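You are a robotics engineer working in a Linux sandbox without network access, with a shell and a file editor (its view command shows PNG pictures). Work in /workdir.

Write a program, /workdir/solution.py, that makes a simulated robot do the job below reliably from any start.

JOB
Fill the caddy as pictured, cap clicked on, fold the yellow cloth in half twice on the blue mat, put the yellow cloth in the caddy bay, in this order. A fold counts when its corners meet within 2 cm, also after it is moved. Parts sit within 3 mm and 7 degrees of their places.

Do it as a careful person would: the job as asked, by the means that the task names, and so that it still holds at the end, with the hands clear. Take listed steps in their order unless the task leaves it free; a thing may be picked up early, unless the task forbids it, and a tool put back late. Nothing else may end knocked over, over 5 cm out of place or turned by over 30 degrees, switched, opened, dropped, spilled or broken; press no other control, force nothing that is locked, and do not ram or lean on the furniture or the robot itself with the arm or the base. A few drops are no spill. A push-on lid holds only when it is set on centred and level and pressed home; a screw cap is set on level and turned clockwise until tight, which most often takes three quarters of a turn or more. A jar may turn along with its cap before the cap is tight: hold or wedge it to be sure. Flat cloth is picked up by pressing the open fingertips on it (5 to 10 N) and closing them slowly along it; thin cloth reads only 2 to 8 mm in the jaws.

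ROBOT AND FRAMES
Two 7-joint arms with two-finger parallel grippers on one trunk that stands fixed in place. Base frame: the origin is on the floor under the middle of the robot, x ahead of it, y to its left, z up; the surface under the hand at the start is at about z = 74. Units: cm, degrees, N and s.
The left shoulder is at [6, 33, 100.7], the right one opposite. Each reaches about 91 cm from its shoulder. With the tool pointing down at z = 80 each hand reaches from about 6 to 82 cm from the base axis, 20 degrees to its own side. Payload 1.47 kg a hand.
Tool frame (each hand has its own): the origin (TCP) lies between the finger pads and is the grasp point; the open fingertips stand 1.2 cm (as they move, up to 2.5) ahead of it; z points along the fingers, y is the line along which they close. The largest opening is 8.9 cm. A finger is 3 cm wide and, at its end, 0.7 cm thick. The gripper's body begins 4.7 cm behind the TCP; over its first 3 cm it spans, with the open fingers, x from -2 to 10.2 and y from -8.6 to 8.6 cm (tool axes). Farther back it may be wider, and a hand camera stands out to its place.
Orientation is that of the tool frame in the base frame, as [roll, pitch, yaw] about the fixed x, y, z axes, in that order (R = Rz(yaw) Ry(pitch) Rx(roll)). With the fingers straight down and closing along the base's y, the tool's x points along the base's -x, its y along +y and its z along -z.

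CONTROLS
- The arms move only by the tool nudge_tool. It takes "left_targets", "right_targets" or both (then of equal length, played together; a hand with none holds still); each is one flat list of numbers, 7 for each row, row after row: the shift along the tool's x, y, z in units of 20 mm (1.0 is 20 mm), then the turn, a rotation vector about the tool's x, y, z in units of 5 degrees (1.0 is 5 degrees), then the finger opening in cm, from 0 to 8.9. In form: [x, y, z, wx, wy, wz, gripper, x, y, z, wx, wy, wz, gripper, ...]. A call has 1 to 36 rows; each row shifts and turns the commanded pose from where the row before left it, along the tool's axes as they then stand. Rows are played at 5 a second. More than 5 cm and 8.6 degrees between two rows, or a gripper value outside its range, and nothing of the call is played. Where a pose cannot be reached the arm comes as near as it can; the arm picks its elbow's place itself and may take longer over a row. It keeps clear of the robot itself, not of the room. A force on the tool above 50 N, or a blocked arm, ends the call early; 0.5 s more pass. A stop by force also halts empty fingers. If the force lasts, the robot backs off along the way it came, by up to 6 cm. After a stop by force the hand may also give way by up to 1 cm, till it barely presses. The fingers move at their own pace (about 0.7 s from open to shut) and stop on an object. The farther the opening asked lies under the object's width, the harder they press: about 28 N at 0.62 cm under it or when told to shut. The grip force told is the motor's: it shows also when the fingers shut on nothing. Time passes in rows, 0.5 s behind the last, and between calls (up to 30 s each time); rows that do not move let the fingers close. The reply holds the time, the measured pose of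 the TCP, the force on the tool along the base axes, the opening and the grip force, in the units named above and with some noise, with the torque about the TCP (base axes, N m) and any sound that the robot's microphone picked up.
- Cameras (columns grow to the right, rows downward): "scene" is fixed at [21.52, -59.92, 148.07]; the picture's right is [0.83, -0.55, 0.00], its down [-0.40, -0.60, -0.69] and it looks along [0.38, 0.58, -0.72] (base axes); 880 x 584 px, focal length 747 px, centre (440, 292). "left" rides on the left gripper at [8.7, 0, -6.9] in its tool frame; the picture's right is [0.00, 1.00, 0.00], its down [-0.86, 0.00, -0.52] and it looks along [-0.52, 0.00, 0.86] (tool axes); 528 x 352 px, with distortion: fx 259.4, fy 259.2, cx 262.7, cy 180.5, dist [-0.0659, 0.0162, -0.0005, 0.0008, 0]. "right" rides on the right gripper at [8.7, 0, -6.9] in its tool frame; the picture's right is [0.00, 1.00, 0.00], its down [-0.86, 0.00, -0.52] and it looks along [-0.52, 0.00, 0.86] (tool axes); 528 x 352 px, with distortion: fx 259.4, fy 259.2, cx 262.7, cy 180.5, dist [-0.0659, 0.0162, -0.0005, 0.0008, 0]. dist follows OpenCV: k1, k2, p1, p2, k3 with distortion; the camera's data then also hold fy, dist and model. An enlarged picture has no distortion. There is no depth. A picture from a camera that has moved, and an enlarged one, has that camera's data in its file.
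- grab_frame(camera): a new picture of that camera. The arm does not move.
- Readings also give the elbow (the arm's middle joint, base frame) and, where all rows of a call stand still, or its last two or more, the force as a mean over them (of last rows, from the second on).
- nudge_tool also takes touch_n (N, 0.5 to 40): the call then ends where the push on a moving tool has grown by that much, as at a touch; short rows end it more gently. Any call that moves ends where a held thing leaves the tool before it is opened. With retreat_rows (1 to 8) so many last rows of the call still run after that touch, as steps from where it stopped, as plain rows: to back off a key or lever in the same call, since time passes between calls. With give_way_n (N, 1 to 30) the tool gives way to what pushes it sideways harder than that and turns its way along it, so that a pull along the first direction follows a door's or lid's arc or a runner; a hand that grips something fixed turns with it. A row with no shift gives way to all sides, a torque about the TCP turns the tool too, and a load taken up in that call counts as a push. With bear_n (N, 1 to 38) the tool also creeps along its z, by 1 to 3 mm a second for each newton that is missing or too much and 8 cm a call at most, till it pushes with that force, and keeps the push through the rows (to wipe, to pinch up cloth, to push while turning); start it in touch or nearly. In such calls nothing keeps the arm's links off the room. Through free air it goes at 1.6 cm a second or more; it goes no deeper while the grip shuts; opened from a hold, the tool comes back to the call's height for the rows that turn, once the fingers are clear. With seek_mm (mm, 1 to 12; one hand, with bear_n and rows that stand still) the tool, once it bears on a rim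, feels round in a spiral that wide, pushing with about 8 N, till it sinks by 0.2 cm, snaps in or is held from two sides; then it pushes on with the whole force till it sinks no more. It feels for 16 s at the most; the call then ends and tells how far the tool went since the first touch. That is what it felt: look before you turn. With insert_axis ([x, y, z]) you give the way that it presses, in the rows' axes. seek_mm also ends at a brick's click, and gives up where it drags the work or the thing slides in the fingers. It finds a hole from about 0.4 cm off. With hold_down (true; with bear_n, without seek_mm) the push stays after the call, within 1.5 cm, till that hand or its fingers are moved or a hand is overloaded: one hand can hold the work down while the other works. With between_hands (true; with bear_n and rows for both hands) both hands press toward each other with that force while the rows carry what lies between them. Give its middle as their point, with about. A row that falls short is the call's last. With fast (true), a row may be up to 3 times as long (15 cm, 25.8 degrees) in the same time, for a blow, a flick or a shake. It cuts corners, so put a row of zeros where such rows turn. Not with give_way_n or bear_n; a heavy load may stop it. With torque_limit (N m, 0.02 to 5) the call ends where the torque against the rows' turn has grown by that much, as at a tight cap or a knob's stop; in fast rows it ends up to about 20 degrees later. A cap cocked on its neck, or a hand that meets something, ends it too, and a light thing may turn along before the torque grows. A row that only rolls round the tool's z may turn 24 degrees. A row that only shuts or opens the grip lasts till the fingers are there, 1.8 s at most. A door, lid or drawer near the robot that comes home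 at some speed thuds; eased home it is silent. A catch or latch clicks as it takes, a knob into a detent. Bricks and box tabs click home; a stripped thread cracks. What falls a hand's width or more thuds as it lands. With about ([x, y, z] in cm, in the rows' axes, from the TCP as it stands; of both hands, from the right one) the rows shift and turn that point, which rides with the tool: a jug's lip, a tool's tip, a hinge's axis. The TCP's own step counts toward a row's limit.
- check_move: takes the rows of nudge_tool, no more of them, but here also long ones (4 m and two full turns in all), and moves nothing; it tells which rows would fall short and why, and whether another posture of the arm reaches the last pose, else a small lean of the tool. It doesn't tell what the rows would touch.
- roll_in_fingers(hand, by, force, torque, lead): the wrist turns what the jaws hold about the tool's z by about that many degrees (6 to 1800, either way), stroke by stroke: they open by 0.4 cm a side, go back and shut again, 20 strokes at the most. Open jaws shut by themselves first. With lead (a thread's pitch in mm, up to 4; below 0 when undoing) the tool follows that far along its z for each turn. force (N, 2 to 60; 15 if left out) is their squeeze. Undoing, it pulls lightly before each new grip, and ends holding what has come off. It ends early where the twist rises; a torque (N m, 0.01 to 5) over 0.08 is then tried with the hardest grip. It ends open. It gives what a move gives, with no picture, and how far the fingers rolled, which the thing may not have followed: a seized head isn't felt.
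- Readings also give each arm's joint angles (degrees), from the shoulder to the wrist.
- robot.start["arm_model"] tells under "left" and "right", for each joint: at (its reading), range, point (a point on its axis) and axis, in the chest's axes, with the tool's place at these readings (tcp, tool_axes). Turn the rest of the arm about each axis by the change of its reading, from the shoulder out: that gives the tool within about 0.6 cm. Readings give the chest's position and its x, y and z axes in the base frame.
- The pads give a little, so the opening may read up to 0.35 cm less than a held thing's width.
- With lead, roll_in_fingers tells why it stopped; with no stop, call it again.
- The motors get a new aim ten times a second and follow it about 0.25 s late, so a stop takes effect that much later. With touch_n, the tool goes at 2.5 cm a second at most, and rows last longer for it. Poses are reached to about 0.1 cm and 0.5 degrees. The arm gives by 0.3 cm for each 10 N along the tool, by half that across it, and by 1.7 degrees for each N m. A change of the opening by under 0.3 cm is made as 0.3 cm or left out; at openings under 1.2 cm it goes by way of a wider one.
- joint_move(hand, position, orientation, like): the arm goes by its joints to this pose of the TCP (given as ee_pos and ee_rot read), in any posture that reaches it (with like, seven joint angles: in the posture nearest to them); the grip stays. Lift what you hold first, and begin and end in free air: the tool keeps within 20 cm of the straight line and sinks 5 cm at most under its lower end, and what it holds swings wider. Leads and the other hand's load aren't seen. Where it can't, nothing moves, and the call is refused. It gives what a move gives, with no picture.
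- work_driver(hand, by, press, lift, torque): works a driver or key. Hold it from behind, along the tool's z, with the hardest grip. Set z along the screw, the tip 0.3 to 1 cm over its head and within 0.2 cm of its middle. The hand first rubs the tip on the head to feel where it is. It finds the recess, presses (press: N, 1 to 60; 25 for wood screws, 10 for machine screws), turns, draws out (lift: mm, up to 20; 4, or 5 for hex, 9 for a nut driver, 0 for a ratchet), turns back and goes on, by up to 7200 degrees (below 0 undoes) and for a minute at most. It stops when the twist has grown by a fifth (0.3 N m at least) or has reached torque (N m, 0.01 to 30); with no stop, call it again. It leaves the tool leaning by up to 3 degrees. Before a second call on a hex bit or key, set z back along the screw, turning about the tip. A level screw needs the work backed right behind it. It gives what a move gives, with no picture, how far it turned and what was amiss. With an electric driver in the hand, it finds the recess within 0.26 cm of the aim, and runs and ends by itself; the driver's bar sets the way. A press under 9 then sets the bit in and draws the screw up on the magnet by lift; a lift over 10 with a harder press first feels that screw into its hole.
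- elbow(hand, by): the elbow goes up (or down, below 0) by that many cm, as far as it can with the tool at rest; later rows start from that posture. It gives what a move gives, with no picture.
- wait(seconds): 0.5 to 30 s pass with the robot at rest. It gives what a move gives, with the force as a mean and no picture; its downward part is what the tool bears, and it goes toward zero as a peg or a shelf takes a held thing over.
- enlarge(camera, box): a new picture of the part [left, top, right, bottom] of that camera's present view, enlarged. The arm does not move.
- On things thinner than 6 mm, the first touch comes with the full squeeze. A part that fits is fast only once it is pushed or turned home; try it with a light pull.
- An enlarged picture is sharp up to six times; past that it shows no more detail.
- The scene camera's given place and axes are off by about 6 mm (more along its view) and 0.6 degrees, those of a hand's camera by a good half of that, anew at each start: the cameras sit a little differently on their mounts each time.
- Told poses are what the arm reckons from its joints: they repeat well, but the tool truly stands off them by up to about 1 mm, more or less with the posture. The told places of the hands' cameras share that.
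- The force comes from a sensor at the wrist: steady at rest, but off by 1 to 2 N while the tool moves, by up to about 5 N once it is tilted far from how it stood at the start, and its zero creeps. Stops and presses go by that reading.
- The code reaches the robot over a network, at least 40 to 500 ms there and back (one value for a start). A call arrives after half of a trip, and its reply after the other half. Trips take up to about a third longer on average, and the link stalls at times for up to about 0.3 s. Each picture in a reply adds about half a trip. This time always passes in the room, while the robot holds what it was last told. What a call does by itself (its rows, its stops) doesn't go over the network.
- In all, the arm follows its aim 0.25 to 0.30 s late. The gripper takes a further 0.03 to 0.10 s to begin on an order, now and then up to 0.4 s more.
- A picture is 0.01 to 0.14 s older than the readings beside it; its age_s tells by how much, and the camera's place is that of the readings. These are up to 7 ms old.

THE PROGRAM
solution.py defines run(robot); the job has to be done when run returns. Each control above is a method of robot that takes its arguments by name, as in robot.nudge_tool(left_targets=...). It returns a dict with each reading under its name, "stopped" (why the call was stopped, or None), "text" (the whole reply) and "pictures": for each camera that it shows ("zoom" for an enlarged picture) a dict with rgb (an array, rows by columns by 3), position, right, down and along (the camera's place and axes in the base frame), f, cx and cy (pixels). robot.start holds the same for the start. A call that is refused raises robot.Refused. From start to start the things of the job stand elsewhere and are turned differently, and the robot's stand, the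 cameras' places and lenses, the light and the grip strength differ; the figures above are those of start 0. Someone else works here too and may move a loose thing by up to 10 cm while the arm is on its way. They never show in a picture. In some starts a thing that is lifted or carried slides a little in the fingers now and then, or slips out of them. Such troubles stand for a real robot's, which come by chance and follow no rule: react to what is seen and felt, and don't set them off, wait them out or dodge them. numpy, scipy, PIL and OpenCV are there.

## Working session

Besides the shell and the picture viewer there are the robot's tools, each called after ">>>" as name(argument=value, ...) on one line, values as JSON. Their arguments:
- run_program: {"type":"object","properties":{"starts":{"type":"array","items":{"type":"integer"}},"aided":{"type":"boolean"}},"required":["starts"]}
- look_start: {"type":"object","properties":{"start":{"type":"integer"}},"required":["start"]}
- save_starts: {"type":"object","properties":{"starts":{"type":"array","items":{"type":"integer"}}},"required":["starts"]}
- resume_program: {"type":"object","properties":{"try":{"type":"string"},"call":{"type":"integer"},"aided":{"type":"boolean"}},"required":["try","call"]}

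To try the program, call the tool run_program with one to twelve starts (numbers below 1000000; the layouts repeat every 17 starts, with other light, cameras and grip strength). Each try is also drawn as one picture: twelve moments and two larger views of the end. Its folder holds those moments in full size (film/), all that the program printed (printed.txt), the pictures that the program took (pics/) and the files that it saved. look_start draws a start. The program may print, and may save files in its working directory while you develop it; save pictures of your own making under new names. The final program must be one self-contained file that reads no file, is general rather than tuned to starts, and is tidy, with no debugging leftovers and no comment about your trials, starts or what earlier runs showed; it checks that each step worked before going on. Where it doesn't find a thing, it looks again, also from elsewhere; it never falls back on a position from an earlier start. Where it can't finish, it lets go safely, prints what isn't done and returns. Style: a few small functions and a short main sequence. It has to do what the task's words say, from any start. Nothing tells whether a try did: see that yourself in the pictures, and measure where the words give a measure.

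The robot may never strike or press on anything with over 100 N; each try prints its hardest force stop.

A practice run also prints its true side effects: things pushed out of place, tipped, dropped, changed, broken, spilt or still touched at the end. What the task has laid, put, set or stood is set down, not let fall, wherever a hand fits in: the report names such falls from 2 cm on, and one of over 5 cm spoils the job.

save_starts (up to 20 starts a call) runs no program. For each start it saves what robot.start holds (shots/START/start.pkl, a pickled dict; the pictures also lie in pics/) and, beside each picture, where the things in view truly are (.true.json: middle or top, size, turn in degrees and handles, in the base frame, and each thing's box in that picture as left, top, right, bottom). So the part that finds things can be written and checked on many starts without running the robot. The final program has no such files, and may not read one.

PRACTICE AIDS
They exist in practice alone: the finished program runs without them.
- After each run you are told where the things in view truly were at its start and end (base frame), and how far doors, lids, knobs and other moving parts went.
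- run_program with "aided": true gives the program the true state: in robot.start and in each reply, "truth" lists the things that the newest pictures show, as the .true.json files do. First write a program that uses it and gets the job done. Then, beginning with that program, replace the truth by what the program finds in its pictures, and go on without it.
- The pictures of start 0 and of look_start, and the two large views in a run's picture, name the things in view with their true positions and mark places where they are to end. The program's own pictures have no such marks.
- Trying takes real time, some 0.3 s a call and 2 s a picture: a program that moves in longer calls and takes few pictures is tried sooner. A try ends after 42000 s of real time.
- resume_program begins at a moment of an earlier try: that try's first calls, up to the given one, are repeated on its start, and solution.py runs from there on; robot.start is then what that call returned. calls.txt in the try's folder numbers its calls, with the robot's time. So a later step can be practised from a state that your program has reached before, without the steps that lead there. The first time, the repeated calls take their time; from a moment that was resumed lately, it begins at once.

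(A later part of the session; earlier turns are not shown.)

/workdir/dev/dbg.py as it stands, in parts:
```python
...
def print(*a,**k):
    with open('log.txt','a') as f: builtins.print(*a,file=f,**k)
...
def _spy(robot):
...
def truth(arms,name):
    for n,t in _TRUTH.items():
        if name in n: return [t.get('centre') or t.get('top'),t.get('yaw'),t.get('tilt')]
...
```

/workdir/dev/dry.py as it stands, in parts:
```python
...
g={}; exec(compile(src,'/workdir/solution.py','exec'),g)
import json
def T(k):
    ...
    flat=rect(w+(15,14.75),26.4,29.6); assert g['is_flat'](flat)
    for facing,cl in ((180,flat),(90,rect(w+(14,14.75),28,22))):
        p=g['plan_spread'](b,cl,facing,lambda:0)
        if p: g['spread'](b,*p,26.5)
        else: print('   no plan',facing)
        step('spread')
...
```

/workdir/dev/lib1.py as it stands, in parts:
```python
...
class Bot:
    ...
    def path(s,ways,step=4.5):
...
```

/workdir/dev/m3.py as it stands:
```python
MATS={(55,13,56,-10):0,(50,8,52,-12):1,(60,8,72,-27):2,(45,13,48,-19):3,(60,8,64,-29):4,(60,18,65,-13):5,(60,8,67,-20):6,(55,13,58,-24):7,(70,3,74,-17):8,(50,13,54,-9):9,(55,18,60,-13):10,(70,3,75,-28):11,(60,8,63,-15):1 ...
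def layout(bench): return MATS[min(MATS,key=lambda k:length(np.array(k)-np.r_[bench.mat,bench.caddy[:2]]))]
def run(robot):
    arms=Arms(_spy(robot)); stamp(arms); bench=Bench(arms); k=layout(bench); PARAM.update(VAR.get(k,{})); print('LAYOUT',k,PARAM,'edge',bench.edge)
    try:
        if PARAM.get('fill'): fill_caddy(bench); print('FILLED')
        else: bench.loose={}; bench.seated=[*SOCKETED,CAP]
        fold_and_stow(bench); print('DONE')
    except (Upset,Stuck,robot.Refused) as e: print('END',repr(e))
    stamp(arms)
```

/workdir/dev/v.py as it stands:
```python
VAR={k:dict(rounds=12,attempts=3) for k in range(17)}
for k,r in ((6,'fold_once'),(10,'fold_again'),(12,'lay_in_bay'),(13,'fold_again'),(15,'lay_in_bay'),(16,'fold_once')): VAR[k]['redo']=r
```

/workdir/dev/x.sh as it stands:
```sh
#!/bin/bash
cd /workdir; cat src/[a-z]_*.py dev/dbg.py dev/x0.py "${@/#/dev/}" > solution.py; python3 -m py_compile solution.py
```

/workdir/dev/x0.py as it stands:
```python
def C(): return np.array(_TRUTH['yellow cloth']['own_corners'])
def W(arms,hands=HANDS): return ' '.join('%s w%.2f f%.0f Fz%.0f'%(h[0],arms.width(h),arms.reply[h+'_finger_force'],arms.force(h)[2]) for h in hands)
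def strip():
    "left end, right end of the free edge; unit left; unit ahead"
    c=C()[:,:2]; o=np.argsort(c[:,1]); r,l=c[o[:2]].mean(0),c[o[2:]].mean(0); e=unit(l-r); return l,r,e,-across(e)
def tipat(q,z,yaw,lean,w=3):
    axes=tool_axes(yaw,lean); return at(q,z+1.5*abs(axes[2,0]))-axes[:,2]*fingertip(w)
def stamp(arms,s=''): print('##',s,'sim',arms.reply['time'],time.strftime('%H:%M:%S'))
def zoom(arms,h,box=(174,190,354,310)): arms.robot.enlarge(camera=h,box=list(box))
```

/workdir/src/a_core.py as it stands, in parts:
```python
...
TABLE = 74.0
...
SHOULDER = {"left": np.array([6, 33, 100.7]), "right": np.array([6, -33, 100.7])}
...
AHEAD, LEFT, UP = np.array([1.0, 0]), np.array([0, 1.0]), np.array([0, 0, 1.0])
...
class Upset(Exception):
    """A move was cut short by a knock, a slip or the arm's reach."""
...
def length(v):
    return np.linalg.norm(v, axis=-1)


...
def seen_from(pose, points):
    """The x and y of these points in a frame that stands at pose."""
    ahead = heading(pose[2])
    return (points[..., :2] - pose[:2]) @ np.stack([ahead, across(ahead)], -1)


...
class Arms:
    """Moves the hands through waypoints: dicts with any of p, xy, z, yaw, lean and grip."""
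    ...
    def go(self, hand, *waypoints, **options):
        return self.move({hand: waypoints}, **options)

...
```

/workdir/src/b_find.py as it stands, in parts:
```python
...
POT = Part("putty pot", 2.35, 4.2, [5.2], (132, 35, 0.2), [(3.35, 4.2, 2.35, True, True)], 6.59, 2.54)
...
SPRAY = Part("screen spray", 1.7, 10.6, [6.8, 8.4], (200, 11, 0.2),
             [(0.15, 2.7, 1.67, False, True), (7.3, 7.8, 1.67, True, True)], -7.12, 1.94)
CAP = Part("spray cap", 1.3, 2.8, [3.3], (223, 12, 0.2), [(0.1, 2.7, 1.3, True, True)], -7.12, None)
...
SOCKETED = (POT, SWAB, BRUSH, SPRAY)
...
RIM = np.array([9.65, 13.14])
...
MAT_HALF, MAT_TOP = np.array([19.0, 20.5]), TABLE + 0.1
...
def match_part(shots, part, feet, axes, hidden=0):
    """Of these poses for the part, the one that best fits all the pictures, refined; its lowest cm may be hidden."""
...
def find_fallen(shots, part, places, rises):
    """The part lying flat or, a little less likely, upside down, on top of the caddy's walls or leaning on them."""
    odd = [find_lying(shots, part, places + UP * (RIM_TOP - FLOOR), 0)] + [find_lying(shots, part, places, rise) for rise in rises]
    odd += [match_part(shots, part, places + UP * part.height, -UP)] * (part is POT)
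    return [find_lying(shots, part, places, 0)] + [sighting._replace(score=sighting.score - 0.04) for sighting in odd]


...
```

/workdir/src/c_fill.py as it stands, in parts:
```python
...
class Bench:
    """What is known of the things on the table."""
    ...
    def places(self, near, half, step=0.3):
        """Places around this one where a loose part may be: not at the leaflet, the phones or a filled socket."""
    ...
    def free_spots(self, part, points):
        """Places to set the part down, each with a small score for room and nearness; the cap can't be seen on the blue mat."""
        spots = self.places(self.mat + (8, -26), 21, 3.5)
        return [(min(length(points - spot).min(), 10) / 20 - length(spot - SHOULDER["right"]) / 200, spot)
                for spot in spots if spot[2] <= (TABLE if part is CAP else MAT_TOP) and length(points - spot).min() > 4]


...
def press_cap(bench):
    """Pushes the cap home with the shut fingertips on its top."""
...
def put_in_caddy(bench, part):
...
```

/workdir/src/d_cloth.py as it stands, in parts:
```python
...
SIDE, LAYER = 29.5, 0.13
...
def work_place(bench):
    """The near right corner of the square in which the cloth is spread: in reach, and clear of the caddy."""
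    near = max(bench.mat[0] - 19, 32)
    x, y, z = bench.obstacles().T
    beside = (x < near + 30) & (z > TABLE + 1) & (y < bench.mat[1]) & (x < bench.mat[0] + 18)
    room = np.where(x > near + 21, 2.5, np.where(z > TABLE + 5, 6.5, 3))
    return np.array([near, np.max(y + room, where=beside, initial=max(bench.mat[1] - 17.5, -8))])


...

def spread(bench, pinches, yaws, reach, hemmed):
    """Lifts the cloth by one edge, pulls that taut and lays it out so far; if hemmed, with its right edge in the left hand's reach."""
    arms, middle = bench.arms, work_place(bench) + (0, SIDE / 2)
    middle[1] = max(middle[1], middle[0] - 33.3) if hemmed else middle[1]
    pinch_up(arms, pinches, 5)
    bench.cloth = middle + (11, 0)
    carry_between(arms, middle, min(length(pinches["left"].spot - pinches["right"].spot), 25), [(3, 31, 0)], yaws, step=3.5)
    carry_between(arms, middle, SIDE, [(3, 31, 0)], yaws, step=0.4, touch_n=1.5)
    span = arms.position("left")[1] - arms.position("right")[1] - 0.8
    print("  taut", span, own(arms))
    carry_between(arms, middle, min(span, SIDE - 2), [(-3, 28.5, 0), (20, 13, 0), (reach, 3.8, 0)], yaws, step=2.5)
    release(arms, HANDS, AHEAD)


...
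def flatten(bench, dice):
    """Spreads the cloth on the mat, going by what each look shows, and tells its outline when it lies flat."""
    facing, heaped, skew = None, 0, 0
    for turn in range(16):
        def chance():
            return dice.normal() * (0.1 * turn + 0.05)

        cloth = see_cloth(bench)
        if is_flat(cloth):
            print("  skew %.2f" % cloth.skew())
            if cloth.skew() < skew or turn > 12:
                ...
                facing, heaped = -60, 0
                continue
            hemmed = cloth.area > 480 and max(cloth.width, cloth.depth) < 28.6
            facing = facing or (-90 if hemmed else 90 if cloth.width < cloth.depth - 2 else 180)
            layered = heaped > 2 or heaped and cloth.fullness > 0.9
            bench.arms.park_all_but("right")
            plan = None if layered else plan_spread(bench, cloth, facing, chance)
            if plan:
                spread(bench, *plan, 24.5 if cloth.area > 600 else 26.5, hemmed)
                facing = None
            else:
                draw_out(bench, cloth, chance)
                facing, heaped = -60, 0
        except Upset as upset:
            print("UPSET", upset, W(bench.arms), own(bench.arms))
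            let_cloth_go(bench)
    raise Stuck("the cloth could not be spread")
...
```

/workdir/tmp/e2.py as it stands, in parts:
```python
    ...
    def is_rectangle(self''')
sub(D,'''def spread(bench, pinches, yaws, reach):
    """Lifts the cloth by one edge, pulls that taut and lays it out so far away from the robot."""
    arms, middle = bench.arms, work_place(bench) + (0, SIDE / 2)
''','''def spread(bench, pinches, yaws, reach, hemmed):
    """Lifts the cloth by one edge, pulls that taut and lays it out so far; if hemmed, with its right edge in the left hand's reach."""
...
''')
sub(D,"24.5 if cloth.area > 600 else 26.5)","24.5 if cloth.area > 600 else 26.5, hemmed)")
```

```bash
cd /workdir; sed -i 's/facing, heaped, skew = None, 0, 0$/facing, heaped, skew = None, 0, 0.1/' src/d_cloth.py; sed -i "s/g\['spread'\](b,\*p,26.5)/g['spread'](b,*p,26.5,facing==-90)/; s/for facing,cl in ((180,flat),/for facing,cl in ((180,flat),(-90,rect(w+(14,14.75),26.4,26.4)),(-90,rect(np.r_[w[0]+14,max(w[1]+14.75,w[0]-33.3)],26.4,26.4)),/; s/else: print('   no plan',facing)/else: print('   no plan',facing)\n        if p and facing==-90: print('    right-edge plan',[q.spot.round() for q in p[0].values()],[length(q.lean).round() for q in p[0].values()])/" dev/dry.py; sed -i "s/^import json/import json; length=g['length']/" dev/dry.py
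cat > dev/m4.py <<'E'
def run(robot):
    arms=Arms(_spy(robot)); global along
    real=along; done=set()
    bench=Bench(arms); print('MAT',bench.mat,truth(arms,'blue mat'),truth(arms,'white caddy'))
    rng=np.random.default_rng(int(abs(bench.caddy[0])*1000))
    def dropper(arms,part,way):
        if part.name in done: return real(arms,part,way)
        done.add(part.name)
        inside=[i for i,w in enumerate(way[:-1]) if (abs(seen_from(bench.caddy,w['p']))<RIM+2).all()]
        i=rng.choice(inside) if inside and rng.random()<0.75 else rng.integers(0,len(way)-1)
        i=max(i-1,0)
        print('DROP',part.name,i,seen_from(bench.caddy,way[i+1]['p']))
        arms.go('right',way[0],{},*way[1:i],*[dict(w,grip=2*part.radius+2) for w in way[i:i+3]],{},{},step=3); raise Upset('dropped')
    along=dropper
    for part in (*SOCKETED,CAP):
        try: put_in_caddy(bench,part); print('OK',part.name,arms.reply['time'])
        except (Stuck,Upset,robot.Refused) as e:
            print('END',part.name,repr(e),truth(arms,part.name))
            if part is SPRAY: return
    if part in bench.seated and not arms.clicked: press_cap(bench); print('CLICKED',arms.clicked)
E
dev/x.sh v.py m3.py && time python3 dev/dry.py 2>&1 | cut -c1-170; cat dev/t_plan.py dev/t_turn.py
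```

```text
layout 0 [36.2  7.6] caddy yaw 7.0
    spread clearance (1.3, 'right', array([40.,  9., 77.]))
    right-edge plan [array([62., 11.]), array([38., 11.])] [0.0, 0.0]
    right-edge plan [array([62., 11.]), array([38., 11.])] [0.0, 0.0]
    bay clearance (1.0, 'right', array([ 50., -16.,  79.]))
   t 244
    fetch clearance (0.8, 'right', array([63., -8., 77.]))
layout 1 [32.   4.3] caddy yaw 175.0
    right-edge plan [array([58.,  8.]), array([34.,  8.])] [0.0, 0.0]
    right-edge plan [array([58.,  8.]), array([34.,  8.])] [0.0, 0.0]
    bay clearance (1.0, 'right', array([ 45., -11.,  79.]))
   t 244
    fetch clearance (1.0, 'right', array([46., -4., 77.]))
layout 2 [41.2 -8. ] caddy yaw 90.0
    right-edge plan [array([67., -4.]), array([43., -4.])] [10.0, 0.0]
    right-edge plan [array([67., -3.]), array([43., -3.])] [8.0, 0.0]
    bay clearance (0.5, 'right', array([ 72., -20.,  79.]))
   t 250
    fetch clearance (1.1, 'right', array([ 69., -22.,  77.]))
layout 3 [32. -4.] caddy yaw -88.0
    right-edge plan [array([57., 23.]), array([57., -1.])] [0.0, 0.0]
    right-edge plan [array([57., 23.]), array([57., -1.])] [0.0, 0.0]
    bay clearance (1.0, 'right', array([ 38., -22.,  79.]))
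   t 236
    fetch clearance (1.3, 'right', array([ 38., -25.,  77.]))
layout 4 [41.2 -8. ] caddy yaw 97.0
    right-edge plan [array([67., -4.]), array([43., -4.])] [10.0, 0.0]
    right-edge plan [array([67., -3.]), array([43., -3.])] [8.0, 0.0]
    bay clearance (1.0, 'right', array([ 65., -22.,  79.]))
   t 250
    fetch clearance (0.2, 'right', array([ 74., -33.,  77.]))
layout 5 [41.2  1. ] caddy yaw -93.0
    right-edge plan [array([67.,  5.]), array([43.,  5.])] [0.0, 0.0]
    right-edge plan [array([67.,  5.]), array([43.,  5.])] [0.0, 0.0]
    bay clearance (1.0, 'right', array([ 55., -15.,  79.]))
   t 250
    fetch clearance (0.7, 'right', array([ 55., -18.,  78.]))
layout 6 [41.2 -2.8] caddy yaw -169.0
    right-edge plan [array([67.,  1.]), array([43.,  1.])] [2.0, 0.0]
    right-edge plan [array([67.,  1.]), array([43.,  1.])] [2.0, 0.0]
    bay clearance (1.0, 'right', array([ 60., -20.,  79.]))
   t 251
    fetch clearance (0.2, 'right', array([ 60., -21.,  78.]))
layout 7 [36.2 -4. ] caddy yaw 90.0
    right-edge plan [array([62., -0.]), array([38., -0.])] [0.0, 0.0]
    right-edge plan [array([62., -0.]), array([38., -0.])] [0.0, 0.0]
    bay clearance (1.0, 'right', array([ 59., -17.,  79.]))
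   t 243
    fetch clearance (1.1, 'right', array([ 67., -19.,  78.]))
layout 8 [51.2 -0.7] caddy yaw -172.0
    right-edge plan [array([77.,  3.]), array([53.,  3.])] [24.0, 0.0]
    right-edge plan [array([77.,  7.]), array([53.,  7.])] [20.0, 0.0]
    bay clearance (1.0, 'right', array([ 68., -17.,  79.]))
   t 254
    fetch clearance (0.1, 'right', array([68., -9., 77.]))
layout 9 [32.   7.3] caddy yaw 176.0
    right-edge plan [array([58., 11.]), array([34., 11.])] [0.0, 0.0]
    right-edge plan [array([58., 11.]), array([34., 11.])] [0.0, 0.0]
    bay clearance (1.0, 'right', array([47., -8., 79.]))
   t 243
    fetch clearance (1.2, 'left', array([48., -1., 77.]))
layout 10 [36.2  1. ] caddy yaw -90.0
    spread clearance (1.3, 'right', array([63.,  2., 78.]))
    right-edge plan [array([62.,  5.]), array([38.,  5.])] [0.0, 0.0]
    spread clearance (1.3, 'right', array([63.,  2., 78.]))
    right-edge plan [array([62.,  5.]), array([38.,  5.])] [0.0, 0.0]
    spread clearance (1.3, 'right', array([63.,  2., 78.]))
    spread clearance (1.3, 'right', array([63.,  2., 78.]))
    bay clearance (1.0, 'right', array([ 50., -16.,  79.]))
   t 244
    fetch clearance (1.1, 'right', array([50., -8., 77.]))
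layout 11 [51.2 -8. ] caddy yaw -90.0
    right-edge plan [array([54., 19.]), array([54., -5.])] [0.0, 0.0]
    right-edge plan [array([77.,  7.]), array([53.,  7.])] [20.0, 0.0]
    bay clearance (1.0, 'right', array([ 65., -31.,  79.]))
   t 252
    fetch clearance (1.1, 'right', array([ 65., -33.,  78.]))
layout 12 [41.2  4. ] caddy yaw -14.0
    spread clearance (0.5, 'right', array([67.,  5., 78.]))
    right-edge plan [array([67.,  8.]), array([43.,  8.])] [0.0, 0.0]
    spread clearance (0.5, 'right', array([67.,  5., 78.]))
    right-edge plan [array([67.,  8.]), array([43.,  8.])] [0.0, 0.0]
    spread clearance (0.5, 'right', array([67.,  5., 78.]))
    spread clearance (0.5, 'right', array([67.,  5., 78.]))
    fold1 clearance (1.2, 'right', array([57.,  5., 77.]))
    bay clearance (1.0, 'right', array([ 56., -19.,  79.]))
   t 251
    fetch clearance (0.0, 'right', array([ 69., -24.,  77.]))
layout 13 [41.2 -0.6] caddy yaw -175.0
    right-edge plan [array([67.,  3.]), array([43.,  3.])] [0.0, 0.0]
    right-edge plan [array([67.,  3.]), array([43.,  3.])] [0.0, 0.0]
    bay clearance (1.0, 'right', array([ 59., -16.,  79.]))
   t 250
    fetch clearance (0.2, 'right', array([ 59., -18.,  78.]))
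layout 14 [51.2 -4. ] caddy yaw -90.0
    right-edge plan [array([77., -0.]), array([53., -0.])] [29.0, 0.0]
    right-edge plan [array([77.,  7.]), array([53.,  7.])] [20.0, 0.0]
    bay clearance (1.0, 'right', array([ 65., -21.,  79.]))
   t 254
    fetch clearance (1.1, 'right', array([ 65., -23.,  78.]))
layout 15 [41.2  2.5] caddy yaw 13.0
    right-edge plan [array([67.,  6.]), array([43.,  6.])] [0.0, 0.0]
    right-edge plan [array([67.,  6.]), array([43.,  6.])] [0.0, 0.0]
    bay clearance (1.0, 'right', array([ 61., -22.,  79.]))
   t 251
    fetch clearance (0.0, 'right', array([ 60., -23.,  77.]))
layout 16 [41.2 11.8] caddy yaw -1.0
    spread clearance (0.5, 'right', array([66., 13., 78.]))
    right-edge plan [array([67., 16.]), array([43., 16.])] [0.0, 0.0]
    spread clearance (0.5, 'right', array([66., 13., 78.]))
    right-edge plan [array([67., 16.]), array([43., 16.])] [0.0, 0.0]
    spread clearance (0.5, 'right', array([66., 13., 78.]))
    spread clearance (0.5, 'right', array([66., 13., 78.]))
    fold1 clearance (0.9, 'right', array([57., 14., 77.]))
    bay clearance (1.0, 'right', array([ 60., -12.,  79.]))
   t 252
    fetch clearance (1.0, 'right', array([ 61., -15.,  77.]))
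import sys,os,json,glob,time; sys.path.insert(0,'/workdir/dev')
import numpy as np
os.chdir('/workdir/tmp'); src=open('/workdir/solution.py').read().replace("with open('log.txt','a') as f: builtins.print(*a,file=f,**k)","global LAST; LAST=a")
g={}; exec(compile(src,'/workdir/solution.py','exec'),g)
def T(k):
    o={}
    for kk in (k,k+17):
      for f in glob.glob(f'/workdir/shots/{kk}/pics/*.true.json'):
        for t in json.load(open(f))['things']: o[t['name']]=t
    return o
for k in range(17):
    t=T(k); b=g['Bench'].__new__(g['Bench']); b.mat=np.array(t['blue mat']['top'][:2]); c=t['white caddy']; b.caddy=np.r_[c['centre'][:2],c['yaw'],0,0]; b.seated=[]; b.loose={}
    parts=(*g['SOCKETED'],g['CAP'])
    for p in parts:
        for n,o in t.items():
            if p.name in n: b.loose[p.name]=g['Sighting'](1,np.r_[o['centre'][:2],74],g['UP'])
    out=[]; t0=time.time()
    for p in parts:
        if p.name not in b.loose: out.append('?'); b.seated.append(p); continue
        try: g['plan_grasps'](b,p)
        except g['Stuck']: out.append('REACH'); continue
        _,_,pick,place,hold=g['LAST']; tl=np.linalg.norm(pick.lean)
        out.append('t%2.0f h%.1f %4.1f@%4.0f %4.1f@%4.0f'%(tl,hold,pick.score,pick.yaw,place.score,place.yaw)); b.seated.append(p)
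    print('%2d'%k,' | '.join(out),'%.0fs'%(time.time()-t0))
import sys,os,json,glob,time; sys.path.insert(0,'/workdir/dev')
import numpy as np, collections
os.chdir('/workdir/tmp'); src=open('/workdir/solution.py').read().replace("with open('log.txt','a') as f: builtins.print(*a,file=f,**k)","global LAST; LAST=a")
g={}; exec(compile(src,'/workdir/solution.py','exec'),g); UP=g['UP']
def T(k):
    o={}
    for kk in (k,k+17):
      for f in glob.glob(f'/workdir/shots/{kk}/pics/*.true.json'):
        for t in json.load(open(f))['things']: o[t['name']]=t
    return o
class A:
    def __getattr__(s,n): return lambda *a,**k: np.zeros(3)
g['take']=g['set_down']=lambda *a:None
rng=np.random.default_rng(int(sys.argv[1])); res=collections.Counter()
for k in range(17):
    t=T(k); b=g['Bench'].__new__(g['Bench']); b.arms=A(); b.mat=np.array(t['blue mat']['top'][:2]); c=t['white caddy']; b.caddy=np.r_[c['centre'][:2],c['yaw'],0,0]; b.seated=[]; b.loose={}
    parts=(*g['SOCKETED'],g['CAP'])
    for p in parts:
        for n,o in t.items():
            if p.name in n: b.loose[p.name]=g['Sighting'](1,np.r_[o['centre'][:2],74],UP)
    out=[]
    for p in parts:
        pts=b.obstacles(p); f0=b.loose[p.name].foot; seat=g['seat_of'](p,b.caddy)
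        while 1:
            xy=(f0+(seat-f0)*rng.uniform(0,.9))[:2]+rng.normal(0,5,2); pl=b.places(xy,0.01,1); ax=np.r_[g['heading'](rng.uniform(0,360)),0]
            if not len(pl): continue
            foot=pl[0]+UP*p.radius-ax*p.height/2
            if g['length'](pts[:,None]-(foot+ax*np.linspace(0,p.height,9)[:,None])).min()>p.radius*0.9 and xy[0]>b.mat[0]-19: break
        if p is g['CAP'] and k%2: foot,ax=pl[0]+UP*p.height,-UP
        seq=''
        for i in range(5):
            b.loose[p.name]=g['Sighting'](1,foot,ax)
            try: g['turn_over'](b,p)
            except g['Stuck'] as e: seq+='X'+g['LAST'][0][0]; break
            L=g['LAST']
            if L[0]=='ROLL': seq+='r'; foot=foot+L[2]*0.8*p.radius; continue
            _,_,turn,pick,place=L; sw=g['tool_axes'](place.yaw,place.lean)@g['tool_axes'](pick.yaw,pick.lean).T
            foot=place.point+sw@(foot-pick.point); ax=np.round(sw@ax,6); seq+={90:'U',0:'m',-90:'d'}[turn]
            if turn==90:
                b.loose[p.name]=g['Sighting'](1,foot,ax)
                try: g['plan_grasps'](b,p)
                except g['Stuck']: seq+='!'
                break
        out.append('%-6s'%seq+str(foot.round().astype(int)[:2])); res[seq]+=1; b.seated.append(p)
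    print('%2d'%k,' | '.join(out))
print(res)
real	4m8.416s
user	4m8.429s
sys	0m0.095s
```

```bash
cd /workdir; cat > tmp/e3.py <<'E'
import sys; sys.path.insert(0,'dev'); from ed import *
sub(D,'''def spread(bench, pinches, yaws, reach, hemmed):
    """Lifts the cloth by one edge, pulls that taut and lays it out so far; if hemmed, with its right edge in the left hand's reach."""
    arms, middle = bench.arms, work_place(bench) + (0, SIDE / 2)
    middle[1] = max(middle[1], middle[0] - 33.3) if hemmed else middle[1]
''','''def spread(bench, pinches, yaws, reach):
    """Lifts the cloth by one edge, pulls that taut and lays it out so far away from the robot."""
    arms, middle = bench.arms, work_place(bench) + (0, SIDE / 2)
''')
sub(D,"else 26.5, hemmed)","else 26.5)")
sub(D,"max(bench.mat[1] - 17.5, -8))","max(bench.mat[1] - 17.5, near - 54, -8))")
E
python3 tmp/e3.py; sed -i "s/26.5,facing==-90)/26.5)/" dev/dry.py
sed -i "s/g\['take'\]=g\['set_down'\]/g['carry']=g['set_down']/; s/{90:'U',0:'m',-90:'d'}\[turn\]/{90:'U',0:'m'}[turn]/; s/if p is g\['CAP'\] and k%2/if p.height<5 and k%2/" dev/t_turn.py
dev/x.sh v.py m4.py; (time timeout 560 python3 dev/t_turn.py 1) 2>&1 | tail -25
```

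```text
Traceback (most recent call last):
  File "/workdir/dev/t_turn.py", line 33, in <module>
    try: g['turn_over'](b,p)
         ~~~~~~~~~~~~~~^^^^^
  File "/workdir/solution.py", line 883, in turn_over
    (pick, tilt), plans = grasp_fallen(points, part, foot, axis, goal), []
                          ~~~~~~~~~~~~^^^^^^^^^^^^^^^^^^^^^^^^^^^^^^^^
  File "/workdir/solution.py", line 868, in grasp_fallen
    turns += [(90, 0), (-90, 0)] * (part is POT and goal == axis[2])
             ~~~~~~~~~~~~~~~~~~~~^~~~~~~~~~~~~~~~~~~~~~~~~~~~~~~~~~~
TypeError: can't multiply sequence by non-int of type 'numpy.bool'

real	0m0.512s
user	0m0.584s
sys	0m0.078s
```

```bash
cd /workdir; python3 - <<'E'
import sys; sys.path.insert(0,'dev'); from ed import *
sub(C,"    turns += [(90, 0), (-90, 0)] * (part is POT and goal == axis[2])\n","    turns += [(90, 0), (-90, 0)] if part is POT and goal == rise else []\n")
sub(B,"    odd += [match_part(shots, part, places + UP * part.height, -UP)] * (part is POT)\n","    odd += [match_part(shots, part, places + UP * part.height, -UP)] if part is POT else []\n")
E
dev/x.sh v.py m4.py; (time timeout 560 python3 -u dev/t_turn.py 1) 2>&1 | tail -25
```

```text
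 0 U     [ 84 -20] | mU    [ 60 -30] | U     [ 84 -20] | U     [ 53 -34] | U     [ 42 -34]
 1 mU    [ 41 -38] | rmU   [ 41 -38] | mU    [ 37 -35] | U     [ 37 -38] | mU    [ 44 -38]
 2 U     [47 -4] | rrmU  [47 -4] | U     [ 47 -11] | mU    [ 47 -38] | mU    [ 47 -38]
 3 mU    [43  8] | U     [32  8] | mU    [32  2] | U     [32  2] | mU    [ 32 -34]
 4 mU    [47 -4] | mU    [47 -4] | rrmU  [ 47 -10] | U     [ 47 -11] | U     [ 47 -14]
 5 mU    [47 14] | mU    [47  6] | mU    [47  6] | U     [ 47 -28] | mU    [ 47 -28]
 6 U     [47 -3] | mU    [47 -4] | mU    [ 47 -28] | mU    [ 47 -24] | rU    [ 47 -21]
 7 mU    [42  5] | U     [42 -2] | mU    [42 -2] | U     [42 -2] | mU    [42 -9]
 8 U     [57 -2] | U     [ 57 -19] | mU    [ 57 -30] | U     [ 57 -40] | rrmU  [ 57 -40]
 9 mU    [37  8] | rmU   [37  8] | mU    [37  8] | U     [ 37 -34] | mU    [ 37 -34]
10 U     [42 14] | rrmU  [42  6] | U     [42  6] | mU    [42  6] | U     [ 42 -28]
11 mU    [57 -2] | mU    [57 -8] | mU    [57 -8] | U     [57 -8] | mU    [ 57 -44]
12 U     [47  0] | mU    [47  0] | mU    [47  0] | U     [ 54 -38] | U     [ 47 -38]
13 mU    [47  4] | U     [ 47 -24] | mU    [ 47 -24] | mU    [ 47 -38] | rrrrr [ 82 -28]
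14 mU    [57  5] | mU    [57  2] | mU    [57  1] | U     [57  2] | mU    [ 57 -34]
15 mU    [47  8] | mU    [47  8] | mU    [ 47 -16] | U     [ 47 -23] | mU    [ 47 -26]
16 U     [47 14] | U     [47 10] | U     [ 47 -11] | U     [ 47 -25] | mU    [ 47 -25]
Counter({'mU': 44, 'U': 33, 'rrmU': 4, 'rmU': 2, 'rU': 1, 'rrrrr': 1})

real	6m58.048s
user	5m47.959s
sys	1m10.162s
```

```bash
cd /workdir; python3 - <<'E'
import sys; sys.path.insert(0,'dev'); from ed import *
sub(C,'''        """Places to set the part down, each with a small score for room and nearness; the cap can't be seen on the blue mat."""
        spots = self.places(self.mat + (8, -26), 21, 3.5)
        return [(min(length(points - spot).min(), 10) / 20 - length(spot - SHOULDER["right"]) / 200, spot)
                for spot in spots if spot[2] <= (TABLE if part is CAP else MAT_TOP) and length(points - spot).min() > 4]
''','''        """The best places to set the part down, each with a small score for room and nearness; the cap shows badly on the mat."""
        spots = self.places(self.mat + (8, -26), 21, 3.5)
        spots = [(min(length(points - spot).min(), spot[0] - self.edge - 3, 10) / 20 - length(spot - SHOULDER["right"]) / 200, spot)
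                 for spot in spots if spot[2] <= (TABLE if part is CAP else MAT_TOP) and length(points - spot).min() > 4]
        return sorted(spots, key=lambda one: -one[0])[:25]
''')
E
sed -i "s/b.seated=\[\]; b.loose={}/b.seated=[]; b.loose={}; b.edge=b.mat[0]-20.5/" dev/t_turn.py
dev/x.sh v.py m4.py; (time timeout 560 python3 -u dev/t_turn.py 2) 2>&1 | tail -22
```

```text
 0 U     [ 84 -20] | U     [ 84 -20] | U     [ 60 -30] | U     [ 53 -34] | U     [ 53 -34]
 1 mU    [ 41 -38] | rrrrr [ 44 -35] | mU    [ 41 -38] | mU    [ 44 -38] | mU    [ 44 -38]
 2 U     [54  0] | mU    [54  0] | U     [54 -7] | U     [54 -7] | mU    [ 51 -14]
 3 mU    [43  8] | U     [39  5] | mU    [39  8] | mU    [39  2] | mU    [ 39 -34]
 4 mU    [61  4] | mU    [58  0] | U     [54 -7] | mU    [54 -3] | mU    [ 51 -14]
 5 mU    [65  6] | U     [54 10] | U     [54 10] | U     [54 10] | mU    [ 51 -28]
 6 mU    [54  4] | U     [54  4] | mU    [54  3] | mU    [54  4] | U     [ 51 -38]
 7 mU    [49  5] | mU    [49  5] | mU    [49  5] | U     [49 -2] | mU    [42 -9]
 8 mU    [ 71 -44] | mU    [ 71 -44] | U     [ 61 -33] | rrrmU [ 64 -44] | rrrrm [ 60 -45]
 9 mU    [ 48 -34] | rrmU  [ 48 -34] | mU    [ 48 -34] | U     [ 44 -34] | mU    [ 44 -34]
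10 mU    [60  6] | mU    [49 14] | mU    [49  6] | U     [49 14] | U     [ 46 -28]
11 mU    [64 -2] | U     [64 -8] | U     [64 -8] | U     [64 -8] | mU    [ 61 -44]
12 U     [51  4] | mU    [51  4] | U     [51  4] | U     [ 54 -38] | mU    [ 54 -38]
13 mU    [51  3] | U     [54  4] | U     [54  3] | U     [ 54 -38] | mU    [ 54 -38]
14 U     [64  2] | U     [64  2] | mU    [64  1] | rU    [64  2] | U     [ 61 -34]
15 mU    [54  8] | U     [54  8] | U     [54  8] | mU    [54  8] | mU    [ 51 -30]
16 U     [51 14] | U     [51 10] | mU!   [ 89 -14] | U     [ 54 -28] | rmU   [ 51 -28]
Counter({'mU': 41, 'U': 37, 'rrrrr': 1, 'rrrmU': 1, 'rrrrm': 1, 'rrmU': 1, 'rU': 1, 'mU!': 1, 'rmU': 1})

real	5m9.796s
user	4m26.915s
sys	0m42.673s
```

```bash
cd /workdir; python3 - <<'E'
import sys; sys.path.insert(0,'dev'); from ed import *
sub(C,'''        spots = self.places(self.mat + (8, -26), 21, 3.5)
''','''        spots = self.places(self.mat + (8, -26), 21, 3.5)
        spots = spots[length(spots - SHOULDER["right"]) < 80]
''')
E
dev/x.sh v.py m4.py
```

```text
(no output)
```

>>> run_program(starts=[0,2,8,11,12,16], aided=true)

```text
start 0: the program ran to its end; ended at 1438 s after 573 calls; force stops 0; side effects: cc cap on the floor; cc swabs on the floor; picture: runs/047_start0/film.png
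truly, at the start (base frame, cm): white caddy middle [55.7, -9.9, 75.4], turned 7.0 degrees; screen spray middle [49.9, -32.0, 79.3], turned -61.0 degrees; dust brush middle [41.4, -20.9, 78.4], turned -99.0 degrees; swab tube middle [66.6, -30.2, 78.0], turned 61.0 degrees; cleaning putty pot middle [38.6, -13.2, 76.1], turned -60.0 degrees; spray cap middle [43.7, -30.2, 75.4], turned -171.0 degrees; yellow cloth middle [59.8, 38.2, 75.8], its own corners [[63.3, 43.2, 74.1], [55.2, 40.1, 74.1], [53.0, 28.9, 74.2], [70.9, 39.2, 74.1]], 27% lying open; blue mat top [55.2, 13.5, 74.1], turned -90.0 degrees; caddy bay top [56.1, -13.3, 74.5], turned 7.0 degrees; white charging lead middle [47.6, -41.5, 74.2]; wide white plug middle [59.0, -38.8, 74.4], turned -90.0 degrees
truly, at the end (base frame, cm): white caddy middle [55.7, -9.9, 75.4], turned 7.0 degrees; screen spray middle [47.3, -1.3, 79.8], turned -106.0 degrees; dust brush middle [54.9, 2.3, 77.6], turned 128.0 degrees; swab tube middle [37.9, -4.1, 1.3], turned 98.0 degrees; cleaning putty pot middle [61.0, 0.4, 76.6], turned -28.0 degrees; yellow cloth middle [59.8, 38.2, 75.8], its own corners [[63.3, 43.2, 74.1], [55.2, 40.1, 74.1], [53.0, 28.9, 74.2], [70.9, 39.2, 74.1]], 27% lying open; blue mat top [55.2, 13.5, 74.1], turned -90.0 degrees; caddy bay top [56.1, -13.4, 74.5], turned 7.0 degrees; marker pen middle [19.0, 63.6, 86.9], turned 5.0 degrees; caddy leaflet middle [85.3, 2.3, 87.3], turned -90.0 degrees; desk fan middle [17.1, 84.1, 105.9], turned -10.0 degrees; wide white plug middle [59.0, -38.8, 74.4], turned -90.0 degrees

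start 2: the program ran to its end; ended at 2077 s after 657 calls; force stops 0; side effects: none; picture: runs/047_start2/film.png
truly, at the start (base frame, cm): white caddy middle [71.5, -26.7, 75.3], turned 90.0 degrees; screen spray middle [50.6, -35.0, 79.3], turned 127.0 degrees; dust brush middle [51.7, -14.4, 78.4], turned -119.0 degrees; swab tube middle [51.9, -19.1, 78.0], turned 110.0 degrees; cleaning putty pot middle [46.2, -15.1, 76.1], turned -90.0 degrees; spray cap middle [52.1, -25.4, 75.4], turned -150.0 degrees; yellow cloth middle [62.4, 31.7, 75.7], its own corners [[65.4, 38.8, 74.5], [58.8, 32.9, 74.1], [58.2, 20.0, 74.2], [72.8, 32.6, 74.1]], 25% lying open; blue mat top [60.2, 8.5, 74.1], turned -90.0 degrees; caddy bay top [75.0, -26.7, 74.4], turned 90.0 degrees; wide white plug middle [64.0, -43.8, 74.4], turned -90.0 degrees; white charging lead middle [52.6, -46.5, 74.2]; slim white plug middle [64.0, -49.2, 74.4], turned -90.0 degrees; blue cased phone middle [78.2, -45.1, 78.9], turned -90.0 degrees; wide black plug middle [64.0, -54.8, 74.4], turned -90.0 degrees; black charging lead middle [52.6, -57.5, 74.2]; red cased phone middle [78.2, -55.5, 78.9], turned -90.0 degrees
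truly, at the end (base frame, cm): white caddy middle [71.5, -26.7, 75.3], turned 90.0 degrees; screen spray middle [61.8, -33.7, 79.7], turned -143.0 degrees; dust brush middle [61.8, -29.3, 78.8], turned -37.0 degrees; swab tube middle [61.8, -25.4, 78.4], turned -158.0 degrees; cleaning putty pot middle [61.8, -20.0, 76.5], turned -145.0 degrees; spray cap middle [50.1, -14.0, 75.3], turned 140.0 degrees; yellow cloth middle [62.4, 31.7, 75.7], its own corners [[65.4, 38.8, 74.5], [58.8, 32.9, 74.1], [58.2, 20.0, 74.2], [72.8, 32.6, 74.1]], 25% lying open; blue mat top [60.2, 8.5, 74.1], turned -90.0 degrees; caddy bay top [75.0, -26.7, 74.4], turned 90.0 degrees; wide white plug middle [64.0, -43.8, 74.4], turned -90.0 degrees; marker pen middle [24.0, 58.6, 86.9], turned 5.0 degrees; white charging lead middle [52.6, -46.5, 74.2]; slim white plug middle [64.0, -49.2, 74.4], turned -90.0 degrees; blue cased phone middle [78.2, -45.1, 78.9], turned -90.0 degrees; wide black plug middle [64.0, -54.8, 74.4], turned -90.0 degrees; desk fan speed dial middle [20.8, 72.2, 90.7], turned to 0.0 degrees (shut 0.0, open 120.0)
truly, parts that move: desk fan speed dial turns from 0 (shut) to 120 (open) degrees: 0 at the start, 0 to 0 on the way, 0 at the end; desk fan vanes turns from 0 (shut) to 180 (open) degrees: 0 at the start, 0 to 0 on the way, 0 at the end

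start 8: the program ran to its end; ended at 742 s after 320 calls; force stops 0; side effects: none; picture: runs/047_start8/film.png
truly, at the start (base frame, cm): white caddy middle [74.5, -17.4, 75.4], turned -172.0 degrees; screen spray middle [60.0, -42.5, 79.3], turned 134.0 degrees; dust brush middle [56.6, -29.3, 78.4], turned -128.0 degrees; swab tube middle [53.4, -40.6, 78.0], turned -23.0 degrees; cleaning putty pot middle [58.9, -19.3, 76.1], turned -179.0 degrees; spray cap middle [83.0, -37.7, 75.4], turned 76.0 degrees; yellow cloth middle [74.4, 23.8, 75.7], its own corners [[79.6, 29.6, 74.7], [70.9, 26.5, 74.1], [64.3, 13.8, 74.2], [85.1, 21.1, 74.2]], 29% lying open; blue mat top [70.2, 3.5, 74.1], turned -90.0 degrees; caddy bay top [74.0, -13.9, 74.6], turned -172.0 degrees; white charging lead middle [62.6, -51.5, 74.2]; wide white plug middle [74.0, -48.8, 74.4], turned -90.0 degrees
truly, at the end (base frame, cm): white caddy middle [74.6, -17.2, 75.4], turned -172.0 degrees; screen spray middle [83.0, -25.8, 79.8], turned 115.0 degrees; dust brush middle [78.5, -26.4, 78.9], turned -54.0 degrees; swab tube middle [74.7, -26.9, 78.4], turned 169.0 degrees; cleaning putty pot middle [69.4, -27.6, 76.5], turned -117.0 degrees; spray cap middle [86.3, -30.3, 75.3], turned 21.0 degrees; yellow cloth middle [74.4, 23.8, 75.7], its own corners [[79.6, 29.6, 74.7], [70.9, 26.5, 74.1], [64.3, 13.8, 74.2], [85.1, 21.1, 74.2]], 29% lying open; blue mat top [70.2, 3.5, 74.1], turned -90.0 degrees; caddy bay top [74.1, -13.8, 74.6], turned -172.0 degrees; blue cased phone middle [88.2, -50.1, 78.9], turned -90.0 degrees; wide white plug middle [74.0, -48.8, 74.4], turned -90.0 degrees; slim white plug middle [74.0, -54.2, 74.4], turned -90.0 degrees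; red cased phone middle [88.2, -60.5, 78.9], turned -90.0 degrees; white charging lead middle [62.6, -51.5, 74.2]; wide black plug middle [74.0, -59.8, 74.4], turned -90.0 degrees; caddy leaflet middle [99.9, 1.4, 87.3], turned -90.0 degrees

start 11: the program ran to its end; ended at 669 s after 265 calls; force stops 0; side effects: none; picture: runs/047_start11/film.png
truly, at the start (base frame, cm): white caddy middle [74.7, -28.3, 75.3], turned -90.0 degrees; screen spray middle [62.8, -43.4, 79.3], turned -25.0 degrees; dust brush middle [56.2, -32.0, 78.4], turned -90.0 degrees; swab tube middle [53.4, -27.6, 78.0], turned 25.0 degrees; cleaning putty pot middle [55.0, -21.2, 76.1], turned -150.0 degrees; spray cap middle [55.0, -37.2, 75.4], turned -67.0 degrees; yellow cloth middle [73.0, 25.7, 75.7], its own corners [[73.8, 33.2, 74.1], [68.7, 26.3, 74.1], [68.9, 14.8, 74.2], [82.0, 29.2, 74.1]], 26% lying open; blue mat top [70.2, 3.5, 74.1], turned -90.0 degrees; caddy bay top [71.2, -28.3, 74.4], turned -90.0 degrees; white charging lead middle [62.6, -51.5, 74.2]; wide white plug middle [74.0, -48.8, 74.4], turned -90.0 degrees; marker pen middle [34.0, 53.6, 86.9], turned 5.0 degrees; slim white plug middle [74.0, -54.2, 74.4], turned -90.0 degrees
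truly, at the end (base frame, cm): white caddy middle [74.8, -28.2, 75.3], turned -90.0 degrees; screen spray middle [84.3, -21.0, 79.7], turned -79.0 degrees; dust brush middle [84.3, -25.5, 78.8], turned -61.0 degrees; swab tube middle [84.4, -29.5, 78.4], turned -148.0 degrees; cleaning putty pot middle [84.4, -34.7, 76.5], turned -39.0 degrees; spray cap middle [84.3, -21.0, 84.0], turned -31.0 degrees; yellow cloth middle [73.0, 25.7, 75.7], its own corners [[73.8, 33.2, 74.1], [68.7, 26.3, 74.1], [68.9, 14.8, 74.2], [82.0, 29.2, 74.1]], 26% lying open; blue mat top [70.2, 3.5, 74.1], turned -90.0 degrees; caddy bay top [71.3, -28.2, 74.4], turned -90.0 degrees; ink pad middle [15.0, 58.6, 86.8], turned 0.0 degrees; caddy leaflet middle [100.2, 2.1, 87.3], turned -90.0 degrees; blue cased phone middle [88.2, -50.1, 78.9], turned -90.0 degrees; wide white plug middle [74.0, -48.8, 74.4], turned -90.0 degrees; white charging lead middle [62.6, -51.5, 74.2]; red cased phone middle [88.2, -60.5, 78.9], turned -90.0 degrees

start 12: the program ran to its end; ended at 1736 s after 541 calls; force stops 0; side effects: none; picture: runs/047_start12/film.png
truly, at the start (base frame, cm): white caddy middle [63.4, -15.2, 75.4], turned -14.0 degrees; screen spray middle [48.7, -37.6, 79.3], turned -39.0 degrees; dust brush middle [46.2, -32.0, 78.4], turned -116.0 degrees; swab tube middle [56.0, -39.3, 78.0], turned 64.0 degrees; cleaning putty pot middle [46.5, -14.3, 76.1], turned 7.0 degrees; spray cap middle [41.6, -35.9, 75.4], turned 101.0 degrees; yellow cloth middle [66.9, 32.5, 75.8], its own corners [[68.9, 39.8, 74.8], [63.6, 32.9, 74.1], [62.6, 21.4, 74.2], [76.7, 35.1, 74.1]], 24% lying open; blue mat top [60.2, 8.5, 74.1], turned -90.0 degrees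; caddy bay top [62.5, -18.6, 74.5], turned -14.0 degrees; white charging lead middle [52.6, -46.5, 74.2]; wide white plug middle [64.0, -43.8, 74.4], turned -90.0 degrees
truly, at the end (base frame, cm): white caddy middle [63.5, -15.3, 75.4], turned -14.0 degrees; screen spray middle [58.9, -4.2, 79.8], turned -52.0 degrees; dust brush middle [63.2, -5.3, 79.0], turned 146.0 degrees; swab tube middle [67.1, -6.3, 78.6], turned 162.0 degrees; cleaning putty pot middle [72.2, -7.5, 76.6], turned 93.0 degrees; spray cap middle [53.0, -36.9, 75.3], turned -61.0 degrees; yellow cloth middle [66.9, 32.5, 75.8], its own corners [[68.9, 39.8, 74.8], [63.6, 32.9, 74.1], [62.6, 21.4, 74.2], [76.7, 35.1, 74.1]], 24% lying open; blue mat top [60.2, 8.5, 74.1], turned -90.0 degrees; caddy bay top [62.6, -18.7, 74.5], turned -14.0 degrees; marker pen middle [24.0, 58.6, 86.9], turned 5.0 degrees; desk fan speed dial middle [20.8, 72.2, 90.7], turned to 0.0 degrees (shut 0.0, open 120.0); desk fan vanes middle [21.3, 75.0, 112.5], turned to 0.0 degrees (shut 0.0, open 180.0); desk fan middle [22.1, 79.1, 105.9], turned -10.0 degrees; caddy leaflet middle [88.9, 8.8, 87.3], turned -90.0 degrees; ink pad middle [5.0, 63.6, 86.8], turned 0.0 degrees
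truly, parts that move: desk fan speed dial turns from 0 (shut) to 120 (open) degrees: 0 at the start, 0 to 0 on the way, 0 at the end; desk fan vanes turns from 0 (shut) to 180 (open) degrees: 0 at the start, 0 to 0 on the way, 0 at the end

start 16: the program ran to its end; ended at 1438 s after 499 calls; force stops 0; side effects: none; picture: runs/047_start16/film.png
truly, at the start (base frame, cm): white caddy middle [67.2, -6.1, 75.4], turned -1.0 degrees; screen spray middle [49.5, -29.3, 79.3], turned -112.0 degrees; dust brush middle [43.5, -14.9, 78.4], turned -113.0 degrees; swab tube middle [49.6, -15.7, 78.0], turned 63.0 degrees; cleaning putty pot middle [47.7, -4.4, 76.1], turned -67.0 degrees; spray cap middle [64.8, -27.1, 75.4], turned 135.0 degrees; yellow cloth middle [61.5, 50.0, 75.7], its own corners [[63.6, 56.7, 74.1], [58.1, 50.5, 74.1], [56.8, 38.8, 74.3], [72.3, 53.2, 74.1]], 26% lying open; blue mat top [60.2, 18.5, 74.1], turned -90.0 degrees; caddy bay top [67.1, -9.6, 74.5], turned -1.0 degrees; white charging lead middle [52.6, -36.5, 74.2]; caddy leaflet middle [89.8, 16.5, 87.3], turned -90.0 degrees; wide white plug middle [64.0, -33.8, 74.4], turned -90.0 degrees; slim white plug middle [64.0, -39.2, 74.4], turned -90.0 degrees; black charging lead middle [52.6, -47.5, 74.2]
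truly, at the end (base frame, cm): white caddy middle [67.4, -5.9, 75.4], turned -1.0 degrees; screen spray middle [60.5, 3.7, 79.9], turned 133.0 degrees; dust brush middle [64.9, 3.7, 79.0], turned -153.0 degrees; swab tube middle [68.9, 3.7, 78.6], turned 73.0 degrees; cleaning putty pot middle [74.1, 3.5, 76.7], turned -100.0 degrees; spray cap middle [50.6, -28.4, 75.3], turned 90.0 degrees; yellow cloth middle [61.5, 50.0, 75.7], its own corners [[63.6, 56.7, 74.1], [58.1, 50.5, 74.1], [56.8, 38.8, 74.3], [72.3, 53.2, 74.1]], 26% lying open; blue mat top [60.2, 18.5, 74.1], turned -90.0 degrees; caddy bay top [67.4, -9.4, 74.5], turned -1.0 degrees; marker pen middle [24.0, 68.6, 86.9], turned 5.0 degrees; caddy leaflet middle [89.8, 16.5, 87.3], turned -90.0 degrees; desk fan speed dial middle [20.9, 82.2, 90.7], turned to 0.0 degrees (shut 0.0, open 120.0); wide white plug middle [64.0, -33.8, 74.4], turned -90.0 degrees; ink pad middle [5.0, 73.6, 86.8], turned 0.0 degrees
truly, parts that move: desk fan speed dial turns from 0 (shut) to 120 (open) degrees: 0 at the start, 0 to 0 on the way, 0 at the end
```

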